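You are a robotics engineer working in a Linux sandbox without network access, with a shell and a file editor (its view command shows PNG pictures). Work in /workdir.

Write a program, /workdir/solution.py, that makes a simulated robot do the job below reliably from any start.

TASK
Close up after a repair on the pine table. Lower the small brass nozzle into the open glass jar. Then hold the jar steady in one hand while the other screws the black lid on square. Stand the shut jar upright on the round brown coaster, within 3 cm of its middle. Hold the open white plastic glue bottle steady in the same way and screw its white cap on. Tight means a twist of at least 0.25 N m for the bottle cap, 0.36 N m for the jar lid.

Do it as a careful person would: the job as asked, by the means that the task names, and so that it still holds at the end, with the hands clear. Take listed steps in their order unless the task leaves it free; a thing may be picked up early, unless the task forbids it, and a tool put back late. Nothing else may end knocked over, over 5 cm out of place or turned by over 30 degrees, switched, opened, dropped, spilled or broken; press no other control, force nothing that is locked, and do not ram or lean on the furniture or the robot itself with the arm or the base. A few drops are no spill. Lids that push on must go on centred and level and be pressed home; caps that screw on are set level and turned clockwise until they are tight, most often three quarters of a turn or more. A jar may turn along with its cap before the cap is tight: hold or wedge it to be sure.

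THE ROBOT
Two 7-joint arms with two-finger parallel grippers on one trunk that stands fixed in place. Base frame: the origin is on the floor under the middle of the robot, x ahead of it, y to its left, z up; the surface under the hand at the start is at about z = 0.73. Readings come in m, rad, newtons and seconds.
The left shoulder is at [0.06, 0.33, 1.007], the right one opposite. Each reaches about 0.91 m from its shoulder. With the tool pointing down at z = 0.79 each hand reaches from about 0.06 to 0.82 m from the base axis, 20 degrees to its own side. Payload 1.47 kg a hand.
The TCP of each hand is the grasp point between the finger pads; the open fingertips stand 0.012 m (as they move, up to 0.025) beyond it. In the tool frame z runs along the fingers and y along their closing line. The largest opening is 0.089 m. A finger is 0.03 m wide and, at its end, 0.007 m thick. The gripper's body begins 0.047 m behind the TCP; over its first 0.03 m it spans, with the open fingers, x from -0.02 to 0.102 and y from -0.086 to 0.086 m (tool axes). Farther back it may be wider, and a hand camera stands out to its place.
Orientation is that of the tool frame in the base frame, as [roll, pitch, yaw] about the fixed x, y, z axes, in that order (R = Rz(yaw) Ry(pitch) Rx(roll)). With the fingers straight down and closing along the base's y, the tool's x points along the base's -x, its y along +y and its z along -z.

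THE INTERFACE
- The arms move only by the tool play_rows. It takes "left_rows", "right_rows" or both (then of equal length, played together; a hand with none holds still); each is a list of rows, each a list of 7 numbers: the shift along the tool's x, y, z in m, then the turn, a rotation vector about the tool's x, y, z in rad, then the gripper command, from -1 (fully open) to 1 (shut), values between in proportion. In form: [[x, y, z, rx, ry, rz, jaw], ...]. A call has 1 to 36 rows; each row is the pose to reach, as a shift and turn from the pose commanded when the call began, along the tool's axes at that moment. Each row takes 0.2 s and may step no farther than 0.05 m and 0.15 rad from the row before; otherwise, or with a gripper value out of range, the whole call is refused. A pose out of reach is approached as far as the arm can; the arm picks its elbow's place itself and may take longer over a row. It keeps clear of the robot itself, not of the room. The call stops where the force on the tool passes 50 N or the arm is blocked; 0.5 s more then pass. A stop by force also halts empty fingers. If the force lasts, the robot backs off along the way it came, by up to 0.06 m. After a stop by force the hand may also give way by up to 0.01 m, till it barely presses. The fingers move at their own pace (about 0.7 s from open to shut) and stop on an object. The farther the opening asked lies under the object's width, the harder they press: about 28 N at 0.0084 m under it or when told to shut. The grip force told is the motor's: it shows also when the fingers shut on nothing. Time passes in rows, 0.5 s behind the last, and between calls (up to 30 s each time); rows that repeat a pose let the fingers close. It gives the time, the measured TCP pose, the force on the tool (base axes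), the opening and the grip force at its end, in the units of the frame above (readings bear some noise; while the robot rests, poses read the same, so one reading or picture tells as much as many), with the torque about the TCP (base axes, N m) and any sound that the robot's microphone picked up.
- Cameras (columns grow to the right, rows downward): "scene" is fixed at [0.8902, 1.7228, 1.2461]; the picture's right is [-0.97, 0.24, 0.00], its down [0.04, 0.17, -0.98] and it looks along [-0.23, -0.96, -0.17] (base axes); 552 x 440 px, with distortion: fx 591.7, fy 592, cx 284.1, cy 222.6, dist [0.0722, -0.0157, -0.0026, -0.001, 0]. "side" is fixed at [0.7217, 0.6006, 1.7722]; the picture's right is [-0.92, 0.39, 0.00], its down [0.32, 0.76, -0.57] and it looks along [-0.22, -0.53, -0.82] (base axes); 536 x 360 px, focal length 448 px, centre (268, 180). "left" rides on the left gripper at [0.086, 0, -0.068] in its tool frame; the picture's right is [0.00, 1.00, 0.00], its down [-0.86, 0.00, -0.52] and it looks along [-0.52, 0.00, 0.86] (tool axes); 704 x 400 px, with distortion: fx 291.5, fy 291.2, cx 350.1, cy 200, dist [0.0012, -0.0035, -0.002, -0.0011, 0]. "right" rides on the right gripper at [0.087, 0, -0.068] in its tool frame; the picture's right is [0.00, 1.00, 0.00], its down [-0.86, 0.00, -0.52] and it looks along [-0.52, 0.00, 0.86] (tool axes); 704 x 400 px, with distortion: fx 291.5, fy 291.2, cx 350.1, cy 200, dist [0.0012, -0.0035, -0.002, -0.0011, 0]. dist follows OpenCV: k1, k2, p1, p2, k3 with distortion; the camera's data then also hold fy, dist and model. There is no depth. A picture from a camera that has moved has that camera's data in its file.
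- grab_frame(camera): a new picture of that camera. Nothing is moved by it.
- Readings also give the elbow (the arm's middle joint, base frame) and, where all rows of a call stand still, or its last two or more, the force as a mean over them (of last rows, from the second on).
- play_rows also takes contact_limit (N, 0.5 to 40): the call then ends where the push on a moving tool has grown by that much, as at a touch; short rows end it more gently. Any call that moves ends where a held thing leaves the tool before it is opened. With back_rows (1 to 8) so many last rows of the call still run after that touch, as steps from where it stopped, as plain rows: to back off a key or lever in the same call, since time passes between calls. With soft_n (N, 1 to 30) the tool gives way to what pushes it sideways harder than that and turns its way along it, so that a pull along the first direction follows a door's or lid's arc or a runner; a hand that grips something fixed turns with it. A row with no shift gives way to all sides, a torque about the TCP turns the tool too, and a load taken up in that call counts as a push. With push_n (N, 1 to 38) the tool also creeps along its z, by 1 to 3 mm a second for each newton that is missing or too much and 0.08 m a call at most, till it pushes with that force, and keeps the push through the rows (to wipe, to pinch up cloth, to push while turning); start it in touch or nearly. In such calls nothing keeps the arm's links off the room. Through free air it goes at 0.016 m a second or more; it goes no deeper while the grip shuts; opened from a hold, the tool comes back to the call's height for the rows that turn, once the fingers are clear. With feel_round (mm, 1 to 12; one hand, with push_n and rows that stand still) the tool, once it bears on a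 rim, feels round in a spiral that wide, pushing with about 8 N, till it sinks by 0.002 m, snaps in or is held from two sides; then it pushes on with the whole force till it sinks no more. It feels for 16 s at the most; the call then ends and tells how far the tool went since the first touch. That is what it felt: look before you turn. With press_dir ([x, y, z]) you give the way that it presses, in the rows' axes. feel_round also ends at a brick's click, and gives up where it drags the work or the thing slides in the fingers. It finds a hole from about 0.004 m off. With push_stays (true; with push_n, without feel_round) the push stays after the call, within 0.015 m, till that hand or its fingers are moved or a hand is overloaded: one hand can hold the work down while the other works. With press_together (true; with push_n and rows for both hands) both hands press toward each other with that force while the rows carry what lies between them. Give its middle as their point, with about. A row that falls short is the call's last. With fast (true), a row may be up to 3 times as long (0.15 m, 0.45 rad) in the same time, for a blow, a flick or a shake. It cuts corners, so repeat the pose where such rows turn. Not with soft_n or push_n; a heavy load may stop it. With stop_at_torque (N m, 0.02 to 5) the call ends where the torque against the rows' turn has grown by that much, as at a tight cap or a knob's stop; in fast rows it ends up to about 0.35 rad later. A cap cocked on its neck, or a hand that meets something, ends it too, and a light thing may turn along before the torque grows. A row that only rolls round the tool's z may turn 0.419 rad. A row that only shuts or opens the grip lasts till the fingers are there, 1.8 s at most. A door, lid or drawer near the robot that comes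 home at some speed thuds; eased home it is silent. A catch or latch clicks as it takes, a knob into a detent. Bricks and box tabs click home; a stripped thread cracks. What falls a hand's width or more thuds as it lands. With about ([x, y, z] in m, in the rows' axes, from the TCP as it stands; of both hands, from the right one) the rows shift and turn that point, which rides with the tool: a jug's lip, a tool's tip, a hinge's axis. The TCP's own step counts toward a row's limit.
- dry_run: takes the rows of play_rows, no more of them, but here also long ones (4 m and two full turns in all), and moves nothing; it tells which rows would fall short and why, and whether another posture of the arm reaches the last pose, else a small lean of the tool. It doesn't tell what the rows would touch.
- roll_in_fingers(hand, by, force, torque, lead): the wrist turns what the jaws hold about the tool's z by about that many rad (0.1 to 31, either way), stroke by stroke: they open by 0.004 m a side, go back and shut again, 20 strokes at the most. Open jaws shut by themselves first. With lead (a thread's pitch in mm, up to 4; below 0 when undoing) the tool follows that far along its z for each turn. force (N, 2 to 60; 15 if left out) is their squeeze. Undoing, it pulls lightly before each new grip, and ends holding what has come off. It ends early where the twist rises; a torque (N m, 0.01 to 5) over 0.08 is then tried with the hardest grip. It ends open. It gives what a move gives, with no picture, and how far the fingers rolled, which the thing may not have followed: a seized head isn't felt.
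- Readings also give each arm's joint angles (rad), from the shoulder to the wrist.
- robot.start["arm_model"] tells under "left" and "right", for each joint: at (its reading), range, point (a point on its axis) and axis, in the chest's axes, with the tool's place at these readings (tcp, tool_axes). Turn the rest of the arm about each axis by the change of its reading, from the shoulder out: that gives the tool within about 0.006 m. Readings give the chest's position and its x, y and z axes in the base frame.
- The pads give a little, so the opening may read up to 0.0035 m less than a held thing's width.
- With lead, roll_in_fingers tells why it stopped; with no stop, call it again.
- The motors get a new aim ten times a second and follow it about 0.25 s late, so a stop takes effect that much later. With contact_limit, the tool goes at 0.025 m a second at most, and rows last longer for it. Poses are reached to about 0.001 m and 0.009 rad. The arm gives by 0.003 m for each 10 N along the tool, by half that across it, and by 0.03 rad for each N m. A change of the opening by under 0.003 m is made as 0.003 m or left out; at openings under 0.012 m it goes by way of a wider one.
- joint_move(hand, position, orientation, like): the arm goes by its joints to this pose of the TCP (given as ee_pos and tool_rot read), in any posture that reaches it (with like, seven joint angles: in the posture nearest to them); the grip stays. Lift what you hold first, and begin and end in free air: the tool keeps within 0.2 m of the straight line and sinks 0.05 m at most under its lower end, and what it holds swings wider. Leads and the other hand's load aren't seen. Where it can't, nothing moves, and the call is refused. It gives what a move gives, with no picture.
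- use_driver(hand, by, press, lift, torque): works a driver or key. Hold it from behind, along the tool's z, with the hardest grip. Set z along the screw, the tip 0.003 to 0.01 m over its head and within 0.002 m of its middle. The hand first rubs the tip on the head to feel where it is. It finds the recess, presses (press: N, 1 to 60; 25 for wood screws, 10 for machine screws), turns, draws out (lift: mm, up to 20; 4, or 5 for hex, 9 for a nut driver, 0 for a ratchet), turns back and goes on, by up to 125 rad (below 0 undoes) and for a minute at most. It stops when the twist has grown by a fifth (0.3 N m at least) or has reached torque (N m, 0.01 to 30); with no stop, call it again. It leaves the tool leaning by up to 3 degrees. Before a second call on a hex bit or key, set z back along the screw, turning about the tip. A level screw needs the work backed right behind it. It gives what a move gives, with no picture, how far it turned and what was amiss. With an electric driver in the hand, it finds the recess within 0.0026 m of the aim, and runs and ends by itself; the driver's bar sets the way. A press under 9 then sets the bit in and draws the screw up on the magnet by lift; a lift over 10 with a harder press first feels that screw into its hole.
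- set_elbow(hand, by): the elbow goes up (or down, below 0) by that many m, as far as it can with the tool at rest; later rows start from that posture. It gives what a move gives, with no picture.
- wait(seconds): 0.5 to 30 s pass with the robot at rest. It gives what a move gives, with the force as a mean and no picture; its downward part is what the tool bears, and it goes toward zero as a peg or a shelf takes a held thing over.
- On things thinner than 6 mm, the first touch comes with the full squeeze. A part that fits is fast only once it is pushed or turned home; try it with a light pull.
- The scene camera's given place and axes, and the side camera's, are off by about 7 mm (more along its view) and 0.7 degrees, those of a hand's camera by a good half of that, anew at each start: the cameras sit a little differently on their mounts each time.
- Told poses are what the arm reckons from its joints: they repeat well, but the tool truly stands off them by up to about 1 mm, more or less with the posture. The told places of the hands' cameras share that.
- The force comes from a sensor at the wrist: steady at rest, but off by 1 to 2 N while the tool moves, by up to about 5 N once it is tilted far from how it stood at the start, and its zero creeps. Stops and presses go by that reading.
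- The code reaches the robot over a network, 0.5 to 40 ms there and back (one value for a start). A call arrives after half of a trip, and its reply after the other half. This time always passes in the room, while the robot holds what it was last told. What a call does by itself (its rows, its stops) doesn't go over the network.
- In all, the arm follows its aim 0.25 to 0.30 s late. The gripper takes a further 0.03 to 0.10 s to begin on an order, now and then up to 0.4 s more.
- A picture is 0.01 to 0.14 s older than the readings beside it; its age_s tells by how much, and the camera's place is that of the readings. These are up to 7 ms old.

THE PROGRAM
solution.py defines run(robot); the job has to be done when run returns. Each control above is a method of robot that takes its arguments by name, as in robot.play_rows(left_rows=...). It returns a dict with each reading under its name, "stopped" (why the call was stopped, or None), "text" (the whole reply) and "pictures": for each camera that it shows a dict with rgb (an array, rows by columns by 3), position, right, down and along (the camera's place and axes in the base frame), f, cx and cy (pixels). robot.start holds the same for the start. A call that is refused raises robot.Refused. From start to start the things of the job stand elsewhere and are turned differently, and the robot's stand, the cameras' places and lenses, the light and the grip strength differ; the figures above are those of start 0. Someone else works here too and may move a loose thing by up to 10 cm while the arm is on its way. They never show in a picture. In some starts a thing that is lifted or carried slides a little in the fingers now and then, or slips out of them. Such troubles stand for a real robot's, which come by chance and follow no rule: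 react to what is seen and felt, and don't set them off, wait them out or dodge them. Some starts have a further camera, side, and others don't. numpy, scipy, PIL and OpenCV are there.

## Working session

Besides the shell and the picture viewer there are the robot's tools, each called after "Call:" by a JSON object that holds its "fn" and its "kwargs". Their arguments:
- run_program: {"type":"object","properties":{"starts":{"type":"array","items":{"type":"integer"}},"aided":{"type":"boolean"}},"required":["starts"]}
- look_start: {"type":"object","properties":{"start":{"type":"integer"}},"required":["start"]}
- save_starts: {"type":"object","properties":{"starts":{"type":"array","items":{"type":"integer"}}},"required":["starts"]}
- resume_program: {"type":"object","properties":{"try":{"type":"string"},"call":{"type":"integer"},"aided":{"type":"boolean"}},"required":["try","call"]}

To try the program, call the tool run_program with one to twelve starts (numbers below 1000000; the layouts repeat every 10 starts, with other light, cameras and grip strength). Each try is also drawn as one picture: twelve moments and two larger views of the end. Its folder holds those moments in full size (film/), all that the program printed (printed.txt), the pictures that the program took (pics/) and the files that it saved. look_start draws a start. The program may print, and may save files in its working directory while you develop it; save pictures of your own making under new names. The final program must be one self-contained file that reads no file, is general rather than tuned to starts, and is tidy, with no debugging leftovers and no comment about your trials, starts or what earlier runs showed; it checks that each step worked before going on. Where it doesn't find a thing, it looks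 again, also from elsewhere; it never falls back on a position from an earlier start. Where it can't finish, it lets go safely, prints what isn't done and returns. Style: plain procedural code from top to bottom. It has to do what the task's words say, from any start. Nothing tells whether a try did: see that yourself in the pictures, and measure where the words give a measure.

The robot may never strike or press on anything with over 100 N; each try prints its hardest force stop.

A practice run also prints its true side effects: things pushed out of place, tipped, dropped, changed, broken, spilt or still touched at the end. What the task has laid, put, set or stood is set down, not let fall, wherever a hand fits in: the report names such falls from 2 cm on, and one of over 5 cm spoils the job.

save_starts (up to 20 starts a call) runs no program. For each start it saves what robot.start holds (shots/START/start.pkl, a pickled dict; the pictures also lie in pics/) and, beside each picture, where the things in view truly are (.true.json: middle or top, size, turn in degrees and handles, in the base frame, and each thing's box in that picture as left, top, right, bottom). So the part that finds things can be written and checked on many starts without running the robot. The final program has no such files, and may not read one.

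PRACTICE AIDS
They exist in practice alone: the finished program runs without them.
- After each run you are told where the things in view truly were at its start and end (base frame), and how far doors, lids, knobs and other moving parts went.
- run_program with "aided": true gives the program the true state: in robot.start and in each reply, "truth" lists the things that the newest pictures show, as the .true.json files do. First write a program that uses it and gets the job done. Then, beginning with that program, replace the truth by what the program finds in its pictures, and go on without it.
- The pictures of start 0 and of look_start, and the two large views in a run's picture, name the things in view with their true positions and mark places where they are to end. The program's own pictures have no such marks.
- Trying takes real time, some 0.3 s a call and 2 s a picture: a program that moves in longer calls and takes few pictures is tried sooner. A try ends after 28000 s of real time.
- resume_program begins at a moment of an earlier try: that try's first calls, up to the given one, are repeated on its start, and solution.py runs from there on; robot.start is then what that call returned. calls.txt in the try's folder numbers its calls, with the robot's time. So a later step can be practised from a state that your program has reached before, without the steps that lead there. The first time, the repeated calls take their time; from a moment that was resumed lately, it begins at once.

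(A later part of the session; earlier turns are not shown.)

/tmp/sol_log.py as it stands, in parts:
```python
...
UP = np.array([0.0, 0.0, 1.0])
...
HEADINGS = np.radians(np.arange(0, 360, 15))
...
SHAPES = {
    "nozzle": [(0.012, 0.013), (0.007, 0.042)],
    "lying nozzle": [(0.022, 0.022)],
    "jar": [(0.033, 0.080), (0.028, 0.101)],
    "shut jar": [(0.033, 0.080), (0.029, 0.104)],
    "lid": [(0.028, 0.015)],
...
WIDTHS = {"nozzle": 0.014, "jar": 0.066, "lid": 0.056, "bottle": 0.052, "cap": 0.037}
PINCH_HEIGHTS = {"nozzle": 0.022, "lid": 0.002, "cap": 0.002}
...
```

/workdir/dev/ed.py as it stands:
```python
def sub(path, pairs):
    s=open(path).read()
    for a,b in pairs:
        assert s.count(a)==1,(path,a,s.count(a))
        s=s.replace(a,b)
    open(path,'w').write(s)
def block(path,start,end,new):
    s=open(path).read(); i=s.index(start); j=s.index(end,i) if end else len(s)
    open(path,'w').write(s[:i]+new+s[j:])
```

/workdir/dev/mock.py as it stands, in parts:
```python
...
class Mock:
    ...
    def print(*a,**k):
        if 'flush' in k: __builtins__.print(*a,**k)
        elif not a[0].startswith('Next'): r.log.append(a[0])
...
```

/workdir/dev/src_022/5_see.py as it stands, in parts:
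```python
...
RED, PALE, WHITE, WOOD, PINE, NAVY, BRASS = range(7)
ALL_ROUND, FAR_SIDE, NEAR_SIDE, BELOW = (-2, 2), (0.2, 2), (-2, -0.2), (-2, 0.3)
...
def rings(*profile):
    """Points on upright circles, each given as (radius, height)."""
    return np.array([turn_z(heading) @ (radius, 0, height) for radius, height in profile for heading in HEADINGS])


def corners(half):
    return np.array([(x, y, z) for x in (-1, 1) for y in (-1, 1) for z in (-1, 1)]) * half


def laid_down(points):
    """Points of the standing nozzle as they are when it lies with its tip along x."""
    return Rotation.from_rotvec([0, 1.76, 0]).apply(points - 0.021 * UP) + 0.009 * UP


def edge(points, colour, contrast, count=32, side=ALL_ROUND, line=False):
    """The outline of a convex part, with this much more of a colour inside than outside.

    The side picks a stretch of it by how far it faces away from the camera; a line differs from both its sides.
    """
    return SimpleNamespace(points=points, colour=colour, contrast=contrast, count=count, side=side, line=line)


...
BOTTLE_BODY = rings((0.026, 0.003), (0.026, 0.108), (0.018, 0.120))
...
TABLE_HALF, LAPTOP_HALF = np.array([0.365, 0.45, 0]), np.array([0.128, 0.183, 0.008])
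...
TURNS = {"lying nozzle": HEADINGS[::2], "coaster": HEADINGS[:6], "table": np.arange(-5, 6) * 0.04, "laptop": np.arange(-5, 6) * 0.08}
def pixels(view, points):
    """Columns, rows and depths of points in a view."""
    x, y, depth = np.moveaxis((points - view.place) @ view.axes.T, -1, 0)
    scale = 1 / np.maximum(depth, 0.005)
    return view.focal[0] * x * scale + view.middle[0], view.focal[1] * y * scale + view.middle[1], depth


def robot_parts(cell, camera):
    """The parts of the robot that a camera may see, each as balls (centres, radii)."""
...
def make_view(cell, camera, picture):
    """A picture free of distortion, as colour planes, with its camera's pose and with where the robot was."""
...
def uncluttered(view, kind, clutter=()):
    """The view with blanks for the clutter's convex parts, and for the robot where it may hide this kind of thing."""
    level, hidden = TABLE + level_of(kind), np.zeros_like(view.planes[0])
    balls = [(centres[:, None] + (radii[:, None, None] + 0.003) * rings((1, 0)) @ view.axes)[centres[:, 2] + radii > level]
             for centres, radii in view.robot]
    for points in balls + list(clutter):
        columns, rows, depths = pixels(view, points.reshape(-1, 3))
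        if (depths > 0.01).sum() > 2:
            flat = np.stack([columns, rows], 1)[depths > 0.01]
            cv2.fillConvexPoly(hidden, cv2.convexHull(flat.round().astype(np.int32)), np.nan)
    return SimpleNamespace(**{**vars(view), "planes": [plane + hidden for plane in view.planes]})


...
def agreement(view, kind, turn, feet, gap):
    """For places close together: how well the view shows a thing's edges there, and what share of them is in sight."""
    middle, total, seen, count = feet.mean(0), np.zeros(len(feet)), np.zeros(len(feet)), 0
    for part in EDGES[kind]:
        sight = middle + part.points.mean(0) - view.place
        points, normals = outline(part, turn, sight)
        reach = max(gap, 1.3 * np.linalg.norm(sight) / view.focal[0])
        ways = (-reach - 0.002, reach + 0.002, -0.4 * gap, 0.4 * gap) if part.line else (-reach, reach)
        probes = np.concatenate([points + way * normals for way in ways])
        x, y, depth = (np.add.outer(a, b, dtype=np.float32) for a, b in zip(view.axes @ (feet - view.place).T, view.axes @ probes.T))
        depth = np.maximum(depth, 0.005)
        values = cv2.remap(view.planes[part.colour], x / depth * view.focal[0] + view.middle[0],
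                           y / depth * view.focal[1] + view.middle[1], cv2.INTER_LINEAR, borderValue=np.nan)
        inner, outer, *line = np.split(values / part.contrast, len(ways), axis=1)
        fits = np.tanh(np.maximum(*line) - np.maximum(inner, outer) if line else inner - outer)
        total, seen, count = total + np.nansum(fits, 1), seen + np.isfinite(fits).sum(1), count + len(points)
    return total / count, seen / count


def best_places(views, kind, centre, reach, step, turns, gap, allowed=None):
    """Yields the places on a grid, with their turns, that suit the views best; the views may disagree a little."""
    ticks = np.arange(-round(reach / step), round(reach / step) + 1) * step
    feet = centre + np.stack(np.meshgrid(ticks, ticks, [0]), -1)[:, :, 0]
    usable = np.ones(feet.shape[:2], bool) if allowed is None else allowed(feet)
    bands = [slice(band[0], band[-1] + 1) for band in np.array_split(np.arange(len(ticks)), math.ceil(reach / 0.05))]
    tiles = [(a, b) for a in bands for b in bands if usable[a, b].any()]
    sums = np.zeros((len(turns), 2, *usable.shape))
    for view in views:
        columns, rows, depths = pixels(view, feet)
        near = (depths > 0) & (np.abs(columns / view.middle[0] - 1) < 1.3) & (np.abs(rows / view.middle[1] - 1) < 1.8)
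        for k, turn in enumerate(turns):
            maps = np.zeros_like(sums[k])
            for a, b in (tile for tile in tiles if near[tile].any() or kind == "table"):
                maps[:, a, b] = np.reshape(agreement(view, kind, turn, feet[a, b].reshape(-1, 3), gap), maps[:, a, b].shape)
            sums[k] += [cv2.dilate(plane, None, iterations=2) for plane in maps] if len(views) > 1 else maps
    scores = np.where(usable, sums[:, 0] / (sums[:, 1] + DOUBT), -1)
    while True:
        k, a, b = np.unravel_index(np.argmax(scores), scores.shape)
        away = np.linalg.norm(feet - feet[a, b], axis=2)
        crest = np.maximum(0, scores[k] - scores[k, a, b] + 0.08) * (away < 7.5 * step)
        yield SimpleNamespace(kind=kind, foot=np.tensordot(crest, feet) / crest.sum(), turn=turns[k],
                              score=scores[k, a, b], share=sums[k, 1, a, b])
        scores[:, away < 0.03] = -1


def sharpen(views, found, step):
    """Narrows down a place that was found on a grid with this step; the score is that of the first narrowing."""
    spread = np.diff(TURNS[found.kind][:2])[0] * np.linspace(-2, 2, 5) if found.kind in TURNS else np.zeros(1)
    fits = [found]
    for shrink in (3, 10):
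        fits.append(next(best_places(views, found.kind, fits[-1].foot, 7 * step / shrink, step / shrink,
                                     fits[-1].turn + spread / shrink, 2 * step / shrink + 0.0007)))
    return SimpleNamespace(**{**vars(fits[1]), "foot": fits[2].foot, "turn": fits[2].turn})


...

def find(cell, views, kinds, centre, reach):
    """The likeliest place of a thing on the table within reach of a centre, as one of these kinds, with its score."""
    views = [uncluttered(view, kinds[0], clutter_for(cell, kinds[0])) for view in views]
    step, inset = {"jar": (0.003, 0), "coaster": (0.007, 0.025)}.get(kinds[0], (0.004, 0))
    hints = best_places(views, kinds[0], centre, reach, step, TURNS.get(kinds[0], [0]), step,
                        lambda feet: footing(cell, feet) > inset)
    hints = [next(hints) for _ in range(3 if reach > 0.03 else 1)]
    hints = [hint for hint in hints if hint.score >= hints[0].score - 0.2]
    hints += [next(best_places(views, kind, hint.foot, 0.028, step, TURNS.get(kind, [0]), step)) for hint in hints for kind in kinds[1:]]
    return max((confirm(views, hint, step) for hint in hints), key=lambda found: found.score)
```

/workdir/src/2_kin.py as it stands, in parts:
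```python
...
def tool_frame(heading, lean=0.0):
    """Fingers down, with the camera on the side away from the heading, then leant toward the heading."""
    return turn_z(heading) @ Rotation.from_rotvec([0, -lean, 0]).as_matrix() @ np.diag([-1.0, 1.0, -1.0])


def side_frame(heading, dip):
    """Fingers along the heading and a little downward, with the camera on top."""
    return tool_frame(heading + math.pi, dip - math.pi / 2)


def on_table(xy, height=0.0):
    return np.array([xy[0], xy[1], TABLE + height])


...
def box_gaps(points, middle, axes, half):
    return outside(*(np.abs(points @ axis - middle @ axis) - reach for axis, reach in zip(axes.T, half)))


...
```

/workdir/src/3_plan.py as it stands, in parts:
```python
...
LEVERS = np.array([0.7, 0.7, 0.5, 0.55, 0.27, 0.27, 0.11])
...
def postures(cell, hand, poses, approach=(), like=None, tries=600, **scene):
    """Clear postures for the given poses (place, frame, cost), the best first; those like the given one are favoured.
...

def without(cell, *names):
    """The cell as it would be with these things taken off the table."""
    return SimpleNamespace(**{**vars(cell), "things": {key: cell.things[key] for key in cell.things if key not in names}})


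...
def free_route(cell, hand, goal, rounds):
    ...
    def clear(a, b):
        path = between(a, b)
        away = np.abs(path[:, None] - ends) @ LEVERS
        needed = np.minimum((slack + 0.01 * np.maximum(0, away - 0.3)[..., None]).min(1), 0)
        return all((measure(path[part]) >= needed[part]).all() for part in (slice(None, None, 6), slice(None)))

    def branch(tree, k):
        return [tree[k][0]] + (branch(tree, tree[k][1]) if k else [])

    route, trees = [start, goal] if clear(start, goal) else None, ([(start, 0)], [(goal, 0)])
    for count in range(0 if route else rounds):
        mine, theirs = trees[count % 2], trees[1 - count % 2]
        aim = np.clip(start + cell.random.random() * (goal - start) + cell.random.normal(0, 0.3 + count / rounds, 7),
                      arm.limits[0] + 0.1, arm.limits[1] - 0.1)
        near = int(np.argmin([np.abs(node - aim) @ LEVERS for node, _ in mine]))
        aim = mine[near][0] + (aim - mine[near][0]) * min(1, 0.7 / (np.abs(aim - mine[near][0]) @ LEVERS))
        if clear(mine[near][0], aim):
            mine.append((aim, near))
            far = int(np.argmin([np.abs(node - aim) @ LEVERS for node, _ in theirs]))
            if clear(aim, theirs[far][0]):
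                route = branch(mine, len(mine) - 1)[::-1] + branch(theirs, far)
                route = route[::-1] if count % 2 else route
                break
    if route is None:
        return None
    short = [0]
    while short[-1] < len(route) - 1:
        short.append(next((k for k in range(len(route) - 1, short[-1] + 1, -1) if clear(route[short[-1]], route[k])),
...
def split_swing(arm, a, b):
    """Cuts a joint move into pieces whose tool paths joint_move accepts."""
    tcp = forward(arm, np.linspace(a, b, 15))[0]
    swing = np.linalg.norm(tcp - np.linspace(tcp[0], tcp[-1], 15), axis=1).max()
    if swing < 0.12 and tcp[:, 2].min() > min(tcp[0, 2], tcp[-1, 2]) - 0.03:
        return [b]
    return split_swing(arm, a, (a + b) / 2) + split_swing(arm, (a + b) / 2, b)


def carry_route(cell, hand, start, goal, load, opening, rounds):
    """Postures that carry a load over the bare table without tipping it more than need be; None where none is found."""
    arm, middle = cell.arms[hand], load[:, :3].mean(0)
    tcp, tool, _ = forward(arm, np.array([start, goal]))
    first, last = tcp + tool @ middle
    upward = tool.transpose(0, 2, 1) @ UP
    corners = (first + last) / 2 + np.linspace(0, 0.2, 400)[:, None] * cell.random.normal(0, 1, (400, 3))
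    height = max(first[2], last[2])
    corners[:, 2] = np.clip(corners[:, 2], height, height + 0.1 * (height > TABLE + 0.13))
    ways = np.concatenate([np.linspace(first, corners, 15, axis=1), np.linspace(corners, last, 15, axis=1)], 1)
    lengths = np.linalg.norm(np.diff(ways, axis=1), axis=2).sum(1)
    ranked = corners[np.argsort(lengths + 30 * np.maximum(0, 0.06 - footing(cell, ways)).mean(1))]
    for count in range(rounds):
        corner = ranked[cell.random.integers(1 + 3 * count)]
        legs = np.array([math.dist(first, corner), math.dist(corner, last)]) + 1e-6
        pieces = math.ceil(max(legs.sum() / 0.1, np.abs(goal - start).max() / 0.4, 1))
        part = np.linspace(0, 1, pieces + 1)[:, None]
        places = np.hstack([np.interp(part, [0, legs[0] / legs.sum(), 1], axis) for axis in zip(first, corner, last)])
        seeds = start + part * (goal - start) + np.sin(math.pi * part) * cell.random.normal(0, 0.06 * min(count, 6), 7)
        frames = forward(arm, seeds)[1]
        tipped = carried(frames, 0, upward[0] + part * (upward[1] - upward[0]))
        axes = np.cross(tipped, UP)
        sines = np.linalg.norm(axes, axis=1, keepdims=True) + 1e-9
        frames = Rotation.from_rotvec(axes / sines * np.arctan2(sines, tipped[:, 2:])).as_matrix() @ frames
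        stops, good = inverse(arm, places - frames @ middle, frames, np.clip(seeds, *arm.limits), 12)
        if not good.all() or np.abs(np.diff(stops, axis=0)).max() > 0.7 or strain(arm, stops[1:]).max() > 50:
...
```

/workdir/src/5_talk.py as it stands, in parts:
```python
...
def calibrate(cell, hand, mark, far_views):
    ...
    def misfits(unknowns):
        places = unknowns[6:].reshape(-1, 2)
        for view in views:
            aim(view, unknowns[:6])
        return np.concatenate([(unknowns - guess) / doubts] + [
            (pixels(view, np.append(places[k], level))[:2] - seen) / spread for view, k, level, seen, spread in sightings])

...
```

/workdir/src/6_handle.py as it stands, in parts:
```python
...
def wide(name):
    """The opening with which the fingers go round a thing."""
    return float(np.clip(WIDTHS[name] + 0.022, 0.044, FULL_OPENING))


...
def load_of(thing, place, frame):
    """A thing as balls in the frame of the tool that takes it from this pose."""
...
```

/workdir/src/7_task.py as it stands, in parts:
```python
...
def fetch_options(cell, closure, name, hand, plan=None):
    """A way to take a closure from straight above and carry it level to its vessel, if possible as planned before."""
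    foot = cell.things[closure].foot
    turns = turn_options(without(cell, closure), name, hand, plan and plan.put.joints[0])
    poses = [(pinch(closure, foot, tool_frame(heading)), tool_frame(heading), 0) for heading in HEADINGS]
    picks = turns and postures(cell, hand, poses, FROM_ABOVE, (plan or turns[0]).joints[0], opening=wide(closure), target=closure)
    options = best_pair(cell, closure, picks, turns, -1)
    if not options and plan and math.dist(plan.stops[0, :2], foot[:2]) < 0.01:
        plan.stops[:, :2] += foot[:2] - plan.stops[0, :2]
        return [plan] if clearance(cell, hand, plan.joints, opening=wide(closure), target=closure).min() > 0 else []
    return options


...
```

```bash
cd /workdir; awk 'length>120 {print FILENAME":"FNR": "$0}' src/*.py; python - <<'E'
import ast,collections,re
src=open('/workdir/solution.py').read(); t=ast.parse(src)
names=collections.Counter(n.id for n in ast.walk(t) if isinstance(n,ast.Name) and isinstance(n.ctx,ast.Load))
for n in t.body:
    if isinstance(n,(ast.FunctionDef,ast.ClassDef)) and not names[n.name]: print('unused',n.name)
    if isinstance(n,ast.Assign):
        for x in ast.walk(n.targets[0]):
            if isinstance(x,ast.Name) and not names[x.id]: print('unused',x.id)
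for f in ast.walk(t):
    if isinstance(f,ast.FunctionDef):
        loads={n.id for n in ast.walk(f) if isinstance(n,ast.Name) and isinstance(n.ctx,ast.Load)}
        st={n.id for n in ast.walk(f) if isinstance(n,ast.Name) and isinstance(n.ctx,ast.Store)}|{a.arg for a in f.args.args}
        if st-loads-{'_'}: print(f.name,st-loads-{'_'})
        tops={n.name for n in t.body if isinstance(n,ast.FunctionDef)}
        if st&tops: print('shadow',f.name,st&tops)
E
```

```text
src/2_kin.py:86:     """The joint angles along straight moves to the given poses, as play_rows would make them, and how far each goes well."""
src/2_kin.py:89:     count = math.ceil(max(np.linalg.norm(places - tcp, axis=1).max() / 0.03, np.linalg.norm(twist, axis=1).max() / 0.2, 1))
src/3_plan.py:61:     return SimpleNamespace(**{**vars(cell), "things": {key: cell.things[key] for key in cell.things if key not in names}})
src/3_plan.py:66:     return SimpleNamespace(**{**vars(cell), "now": {**cell.now, hand + "_joint angles": joints, hand + "_opening": opening}})
src/4_move.py:81:     """Goes down to a place, or so far beyond, unless the tool touches first; returns how far above the place it ends."""
src/5_see.py:40:     "bottle": [edge(rings((0.015, 0.138)), PALE, -0.8, 32, NEAR_SIDE), edge(rings((0.015, 0.121)), RED, -0.4, 24, FAR_SIDE),
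src/5_see.py:45:     "lying nozzle": [edge(laid_down(STEM), NAVY, 0.2, 20), edge(laid_down(corners((0, 0.006, 0.006)) + (-0.0104, 0, 0.006)), BRASS, 0.05, 12)],
src/5_see.py:51: TURNS = {"lying nozzle": HEADINGS[::2], "coaster": HEADINGS[:6], "table": np.arange(-5, 6) * 0.04, "laptop": np.arange(-5, 6) * 0.08}
src/5_see.py:83:     view = SimpleNamespace(camera=camera, planes=planes, focal=focal, middle=middle, told=told, robot=robot_parts(cell, camera))
src/5_see.py:106:     balls = [(centres[:, None] + (radii[:, None, None] + 0.003) * rings((1, 0)) @ view.axes)[centres[:, 2] + radii > level]
src/5_see.py:142:         x, y, depth = (np.add.outer(a, b, dtype=np.float32) for a, b in zip(view.axes @ (feet - view.place).T, view.axes @ probes.T))
src/5_see.py:166:                 maps[:, a, b] = np.reshape(agreement(view, kind, turn, feet[a, b].reshape(-1, 3), gap), maps[:, a, b].shape)
src/5_see.py:207:             parts.append(thing.foot + rings(*[(radius + 0.002, height) for radius, top in SHAPES[thing.kind] for height in (0, top)]))
src/5_see.py:224:     hints += [next(best_places(views, kind, hint.foot, 0.028, step, TURNS.get(kind, [0]), step)) for hint in hints for kind in kinds[1:]]
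src/5_talk.py:12:     """All that the arms keep away from, as boxes (middle, axes, half sizes), from where the table and the laptop are."""
src/5_talk.py:13:     room = SimpleNamespace(table=(table, edges, TABLE_HALF), laptop=(laptop, sides, LAPTOP_HALF + (0.002, 0.002, 0.011)),
src/5_talk.py:15:                            screen=(laptop + sides @ (0.157, 0, 0.135), sides @ Rotation.from_rotvec([0, 0.23, 0]).as_matrix(),
src/5_talk.py:29:     table, laptop = (sharpen(views, next(best_places(views, kind, on_table((0.6, 0)), 0.24, 0.012, TURNS[kind], 0.015)), 0.012)
src/5_talk.py:112:     """Measures a thing with the hand's camera and notes others that have moved; returns the view if it shows the thing."""
src/5_talk.py:180:             (pixels(view, np.append(places[k], level))[:2] - seen) / spread for view, k, level, seen, spread in sightings])
src/6_handle.py:18:     tip = foot + ((height or PINCH_HEIGHTS[name]) + 0.004 * abs(slope)) * UP + 0.012 * np.clip(4 * slope, -1, 1) * frame[:, 0]
src/6_handle.py:139:     pairs = [(pick.cost + put.cost + 2 * swing(pick.joints[stop], put.joints[stop]), pick, put) for pick in picks for put in puts]
src/6_handle.py:176:             puts = picks and postures(without(cell, name), hand, poses, [approach[0], (0, 0.07)], picks[0].joints[0], 2000,
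src/6_handle.py:177:                                       opening=WIDTHS[name] + 0.012, load=load_of(thing, place, frame), target=onto or name)
src/7_task.py:12:     """Sets of grips (place, frame, cost), each with the hand's pose at the jar's mouth as (offset from its middle, frame).
src/7_task.py:21:         frame, tipping = tool_frame(*np.radians([heading, lean])), Rotation.from_euler("y", tip, degrees=True).as_matrix()
src/7_task.py:87:     joints, places, frames = (np.array(column) for column in zip(*((o.joints[0], o.stops[0], o.frame) for o in options)))
src/7_task.py:102:     picks = turns and postures(cell, hand, poses, FROM_ABOVE, (plan or turns[0]).joints[0], opening=wide(closure), target=closure)
src/8_run.py:67:     cell.first_views = [make_view(cell, camera, picture) for camera, picture in cell.now["pictures"].items() if camera != "scene"]
unused side_frame
unused run
shadow box_gaps {'reach'}
shadow free_route {'aim'}
shadow split_swing {'swing'}
shadow carry_route {'corners'}
shadow agreement {'reach'}
shadow best_places {'reach'}
shadow find {'reach'}
```

```bash
cd /workdir; python - <<'E'
import sys,re; sys.path.insert(0,'dev')
from ed import *
block('src/2_kin.py','def side_frame','def on_table','')
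sub('src/2_kin.py',[
('''    """The joint angles along straight moves to the given poses, as play_rows would make them, and how far each goes well."""''',
 '''    """The joint angles along straight moves to the poses, as play_rows makes them, and how far each goes well."""'''),
('''    count = math.ceil(max(np.linalg.norm(places - tcp, axis=1).max() / 0.03, np.linalg.norm(twist, axis=1).max() / 0.2, 1))
''','''    distance, angle = np.linalg.norm(places - tcp, axis=1).max(), np.linalg.norm(twist, axis=1).max()
    count = math.ceil(max(distance / 0.03, angle / 0.2, 1))
'''),
('- reach for axis, reach in zip(axes.T, half)','- size for axis, size in zip(axes.T, half)')])
sub('src/3_plan.py',[
('''    return SimpleNamespace(**{**vars(cell), "things": {key: cell.things[key] for key in cell.things if key not in names}})''',
 '''    return changed(cell, things={name: thing for name, thing in cell.things.items() if name not in names})'''),
('''    return SimpleNamespace(**{**vars(cell), "now": {**cell.now, hand + "_joint angles": joints, hand + "_opening": opening}})''',
 '''    return changed(cell, now={**cell.now, hand + "_joint angles": joints, hand + "_opening": opening})'''),
('''def without(cell''','''def changed(record, **changes):
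    return SimpleNamespace(**{**vars(record), **changes})


def without(cell'''),
('''        aim = np.clip(start + cell.random.random() * (goal - start) + cell.random.normal(0, 0.3 + count / rounds, 7),
                      arm.limits[0] + 0.1, arm.limits[1] - 0.1)
        near = int(np.argmin([np.abs(node - aim) @ LEVERS for node, _ in mine]))
        aim = mine[near][0] + (aim - mine[near][0]) * min(1, 0.7 / (np.abs(aim - mine[near][0]) @ LEVERS))
        if clear(mine[near][0], aim):
            mine.append((aim, near))
            far = int(np.argmin([np.abs(node - aim) @ LEVERS for node, _ in theirs]))
            if clear(aim, theirs[far][0]):''','''        new = np.clip(start + cell.random.random() * (goal - start) + cell.random.normal(0, 0.3 + count / rounds, 7),
                      arm.limits[0] + 0.1, arm.limits[1] - 0.1)
        near = int(np.argmin([np.abs(node - new) @ LEVERS for node, _ in mine]))
        new = mine[near][0] + (new - mine[near][0]) * min(1, 0.7 / (np.abs(new - mine[near][0]) @ LEVERS))
        if clear(mine[near][0], new):
            mine.append((new, near))
            far = int(np.argmin([np.abs(node - new) @ LEVERS for node, _ in theirs]))
            if clear(new, theirs[far][0]):'''),
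('    swing = np.linalg.norm(tcp - np.linspace','    bulge = np.linalg.norm(tcp - np.linspace'),('if swing < 0.12','if bulge < 0.12'),
('    corners = (first + last)','    bends = (first + last)'),
('    corners[:, 2] = np.clip(corners[:, 2],','    bends[:, 2] = np.clip(bends[:, 2],'),
('np.linspace(first, corners, 15, axis=1), np.linspace(corners, last','np.linspace(first, bends, 15, axis=1), np.linspace(bends, last'),
('ranked = corners[','ranked = bends['),
('        corner = ranked','        bend = ranked'),('math.dist(first, corner), math.dist(corner, last)','math.dist(first, bend), math.dist(bend, last)'),('zip(first, corner, last)','zip(first, bend, last)')])
sub('src/4_move.py',[('''"""Goes down to a place, or so far beyond, unless the tool touches first; returns how far above the place it ends."""''',
'''"""Goes down to a place, or so far beyond, unless the tool touches first; returns its height above the place."""''')])
sub('src/5_see.py',[
('''    "bottle": [edge(rings((0.015, 0.138)), PALE, -0.8, 32, NEAR_SIDE), edge(rings((0.015, 0.121)), RED, -0.4, 24, FAR_SIDE),
               edge(rings((0.016, 0.138)), WHITE, 0.5, 24, FAR_SIDE), edge(BOTTLE_BODY, WHITE, 0.5, 28, BELOW)],''',
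'''    "bottle": [edge(rings((0.015, 0.138)), PALE, -0.8, 32, NEAR_SIDE),
               edge(rings((0.015, 0.121)), RED, -0.4, 24, FAR_SIDE),
               edge(rings((0.016, 0.138)), WHITE, 0.5, 24, FAR_SIDE), edge(BOTTLE_BODY, WHITE, 0.5, 28, BELOW)],'''),
('''NAVY, 0.2, 20), edge(laid_down(corners''','''NAVY, 0.2, 20),
                     edge(laid_down(corners'''),
('''"coaster": HEADINGS[:6], "table"''','''"coaster": HEADINGS[:6],
         "table"'''),
('''middle=middle, told=told, robot=robot_parts(cell, camera))''','''middle=middle, told=told,
                           robot=robot_parts(cell, camera))'''),
('''    balls = [(centres[:, None] + (radii[:, None, None] + 0.003) * rings((1, 0)) @ view.axes)[centres[:, 2] + radii > level]
''','''    circle = rings((1, 0)) @ view.axes
    balls = [(centres[:, None] + (radii[:, None, None] + 0.003) * circle)[centres[:, 2] + radii > level]
'''),
('''SimpleNamespace(**{**vars(view), "planes": [plane + hidden for plane in view.planes]})''','''changed(view, planes=[plane + hidden for plane in view.planes])'''),
('''SimpleNamespace(**{**vars(fits[1]), "foot": fits[2].foot, "turn": fits[2].turn})''','''changed(fits[1], foot=fits[2].foot, turn=fits[2].turn)'''),
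('''        reach = max(gap, 1.3 * np.linalg.norm(sight) / view.focal[0])
        ways = (-reach - 0.002, reach + 0.002, -0.4 * gap, 0.4 * gap) if part.line else (-reach, reach)''',
'''        blur = max(gap, 1.3 * np.linalg.norm(sight) / view.focal[0])
        ways = (-blur - 0.002, blur + 0.002, -0.4 * gap, 0.4 * gap) if part.line else (-blur, blur)'''),
('''(np.add.outer(a, b, dtype=np.float32) for a, b in zip(''','''(np.add.outer(a, b, dtype=np.float32)
                       for a, b in zip('''),
('''                maps[:, a, b] = np.reshape(agreement(view, kind, turn, feet[a, b].reshape(-1, 3), gap), maps[:, a, b].shape)''',
'''                fits = agreement(view, kind, turn, feet[a, b].reshape(-1, 3), gap)
                maps[:, a, b] = np.reshape(fits, maps[:, a, b].shape)'''),
('def best_places(views, kind, centre, reach,','def best_places(views, kind, centre, span,'),
('-round(reach / step), round(reach / step)','-round(span / step), round(span / step)'),('math.ceil(reach / 0.05)','math.ceil(span / 0.05)'),
('''            parts.append(thing.foot + rings(*[(radius + 0.002, height) for radius, top in SHAPES[thing.kind] for height in (0, top)]))''',
'''            profile = [(radius + 0.002, height) for radius, top in SHAPES[thing.kind] for height in (0, top)]
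            parts.append(thing.foot + rings(*profile))'''),
('def find(cell, views, kinds, centre, reach):','def find(cell, views, kinds, centre, span):'),
('within reach of a centre, as one of these kinds, with its score','within a span of a centre, as one of these kinds, with its score'),
('kinds[0], centre, reach, step','kinds[0], centre, span, step'),('3 if reach > 0.03','3 if span > 0.03'),
('''TURNS.get(kind, [0]), step)) for hint in hints for kind''','''TURNS.get(kind, [0]), step))
              for hint in hints for kind''')])
sub('src/5_talk.py',[
('''"""All that the arms keep away from, as boxes (middle, axes, half sizes), from where the table and the laptop are."""''',
 '''"""All that the arms keep away from, as boxes (middle, axes, half sizes) placed by the table and the laptop."""'''),
('''    room = SimpleNamespace(table=(table, edges, TABLE_HALF), laptop=(laptop, sides, LAPTOP_HALF + (0.002, 0.002, 0.011)),
''','''    leaning = sides @ Rotation.from_rotvec([0, 0.23, 0]).as_matrix()
    room = SimpleNamespace(table=(table, edges, TABLE_HALF),
                           laptop=(laptop, sides, LAPTOP_HALF + (0.002, 0.002, 0.011)),
'''),
('''sides @ Rotation.from_rotvec([0, 0.23, 0]).as_matrix(),
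                                   np.array([0.008, 0.185, 0.135])))''','''leaning, np.array([0.008, 0.185, 0.135])))'''),
('''    table, laptop = (sharpen(views, next(best_places(views, kind, on_table((0.6, 0)), 0.24, 0.012, TURNS[kind], 0.015)), 0.012)
                     for kind in ("table", "laptop"))''','''    hints = (next(best_places(views, kind, on_table((0.6, 0)), 0.24, 0.012, TURNS[kind], 0.015))
             for kind in ("table", "laptop"))
    table, laptop = (sharpen(views, hint, 0.012) for hint in hints)'''),
('''"""Measures a thing with the hand's camera and notes others that have moved; returns the view if it shows the thing."""''',
 '''"""Measures a thing with the hand's camera, and others that have moved; returns the view if it shows the thing."""'''),
('''        return np.concatenate([(unknowns - guess) / doubts] + [
            (pixels(view, np.append(places[k], level))[:2] - seen) / spread for view, k, level, seen, spread in sightings])''',
'''        misses = [(pixels(view, np.append(places[k], level))[:2] - seen) / spread
                  for view, k, level, seen, spread in sightings]
        return np.concatenate([(unknowns - guess) / doubts] + misses)''')])
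sub('src/6_handle.py',[
('''    tip = foot + ((height or PINCH_HEIGHTS[name]) + 0.004 * abs(slope)) * UP + 0.012 * np.clip(4 * slope, -1, 1) * frame[:, 0]
    return tip - fingertip''','''    corner = foot + ((height or PINCH_HEIGHTS[name]) + 0.004 * abs(slope)) * UP
    return corner + 0.012 * np.clip(4 * slope, -1, 1) * frame[:, 0] - fingertip'''),
(''', pick, put) for pick in picks for put in puts]''',''', pick, put)
             for pick in picks for put in puts]'''),
('''            puts = picks and postures(without(cell, name), hand, poses, [approach[0], (0, 0.07)], picks[0].joints[0], 2000,
                                      opening=WIDTHS[name] + 0.012, load=load_of(thing, place, frame), target=onto or name)''',
'''            scene = {"opening": WIDTHS[name] + 0.012, "load": load_of(thing, place, frame), "target": onto or name}
            puts = picks and postures(without(cell, name), hand, poses, [approach[0], (0, 0.07)], picks[0].joints[0],
                                      tries=2000, **scene)''')])
sub('src/7_task.py',[
("each with the hand's pose at the jar's mouth as (offset from its middle, frame).","each with the hand's pose at the jar's mouth (offset, frame)."),
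('''        frame, tipping = tool_frame(*np.radians([heading, lean])), Rotation.from_euler("y", tip, degrees=True).as_matrix()''',
'''        frame = tool_frame(math.radians(heading), math.radians(lean))
        tipping = Rotation.from_euler("y", tip, degrees=True).as_matrix()'''),
('''(np.array(column) for column in zip(*((o.joints[0], o.stops[0], o.frame) for o in options)))''','''map(np.array, zip(*((o.joints[0], o.stops[0], o.frame) for o in options)))'''),
('''(plan or turns[0]).joints[0], opening=wide(closure), target=closure)''','''(plan or turns[0]).joints[0], **scene)'''),
('''    foot = cell.things[closure].foot
    turns =''','''    foot, scene = cell.things[closure].foot, {"opening": wide(closure), "target": closure}
    turns ='''),
('''plan.joints, opening=wide(closure), target=closure)''','''plan.joints, **scene)''')])
sub('src/8_run.py',[('''    cell.first_views = [make_view(cell, camera, picture) for camera, picture in cell.now["pictures"].items() if camera != "scene"]''',
'''    cell.first_views = [make_view(cell, camera, picture)
                        for camera, picture in cell.now["pictures"].items() if camera != "scene"]''')])
E
./build.sh log; awk 'length>120 {print FILENAME":"FNR": "$0}' src/*.py; grep -n "reach\b" src/5_see.py; grep -n side_frame dev/*.py | head -3
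export OMP_NUM_THREADS=1; (timeout 280 python dev/mock.py 102 103 > /tmp/m1.txt 2>&1 &) ; timeout 280 python dev/mock.py 6 7 2; cd dev; python v9.py "survey_check(which=['024s12'])"; cat /tmp/m1.txt
```

```text
dev/study.py:26:            R=side_frame(math.radians(hd),math.radians(5)); p=on_table(allt[name].foot,h)-0.008*R[:,2]
dev/t3.py:23:    poses=[(on_table(foot,0.059)-0.008*side_frame(h,.087)[:,2],side_frame(h,.087),0) for h in hs]
6 OK  end sim 385s calls 218 pics 37 cpu 26s ['jar: left screws, stroke 1.34, hold heading 90', 'carry jar', 'bottle: left screws, stroke 2.10, hold heading 120'] [('lid', array([0.284, 0.09 ])), ('cap', array([0.378, 0.39 ]))]
7 OK  end sim 413s calls 223 pics 40 cpu 50s ['Setback: no clear way was found for the left arm.', 'jar: right screws, stroke 1.91, hold heading -30', 'carry jar', 'bottle: left screws, stroke 2.10, hold heading 105'] [('coaster', array([ 0.885, -0.354])), ('lid', array([0.426, 0.045]))]
024s12:0   | lid 0.85/2.0 e4 (false 0.36) | jar 0.83/2.0 e3 (false 0.38) | bottle 0.80/1.3 e3 (false 0.37) | coaster 0.76/1.3 e5 (false 0.28) | cap 0.67/1.0 e5 (false 0.42) | nozzle 0.70/2.4 e1 (false 0.20) 7s
024s12:13  | lid 0.85/2.0 e0 (false 0.33) | jar 0.85/2.0 e1 (false 0.41) | bottle 0.72/1.3 e2 (false 0.41) | coaster 0.74/1.0 e0 (false 0.29) | cap 0.75/1.0 e1 (false 0.42) | lying nozzle 0.33/0.6 e555 UNSURE (false 0.33) 7s
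024s12:21  | shut jar 0.87/2.0 e1 (false 0.46) | bottle 0.79/1.3 e0 (false 0.39) | coaster 0.79/1.3 e1 (false 0.29) | cap 0.67/1.0 e1 (false 0.43) 4s
024s12:26  | shut jar 0.74/1.0 e1 (false 0.48) | bottle 0.80/1.3 e0 (false 0.40) | coaster 0.75/1.0 e4 (false 0.29) | cap 0.66/1.0 e1 (false 0.43) 4s
024s12:34  | shut jar 0.74/1.0 e1 (false 0.40) | shut bottle 0.78/1.6 e1 (false 0.48) | coaster 0.68/0.7 e3 (false 0.25) 3s
102 OK  end sim 394s calls 214 pics 36 cpu 22s ['jar: left screws, stroke 1.91, hold heading 165', 'carry jar', 'bottle: left screws, stroke 2.10, hold heading 120'] 
103 OK  end sim 367s calls 205 pics 36 cpu 16s ['jar: right screws, stroke 1.91, hold heading -120', 'carry jar', 'bottle: right screws, stroke 2.10, hold heading -90'] 
```

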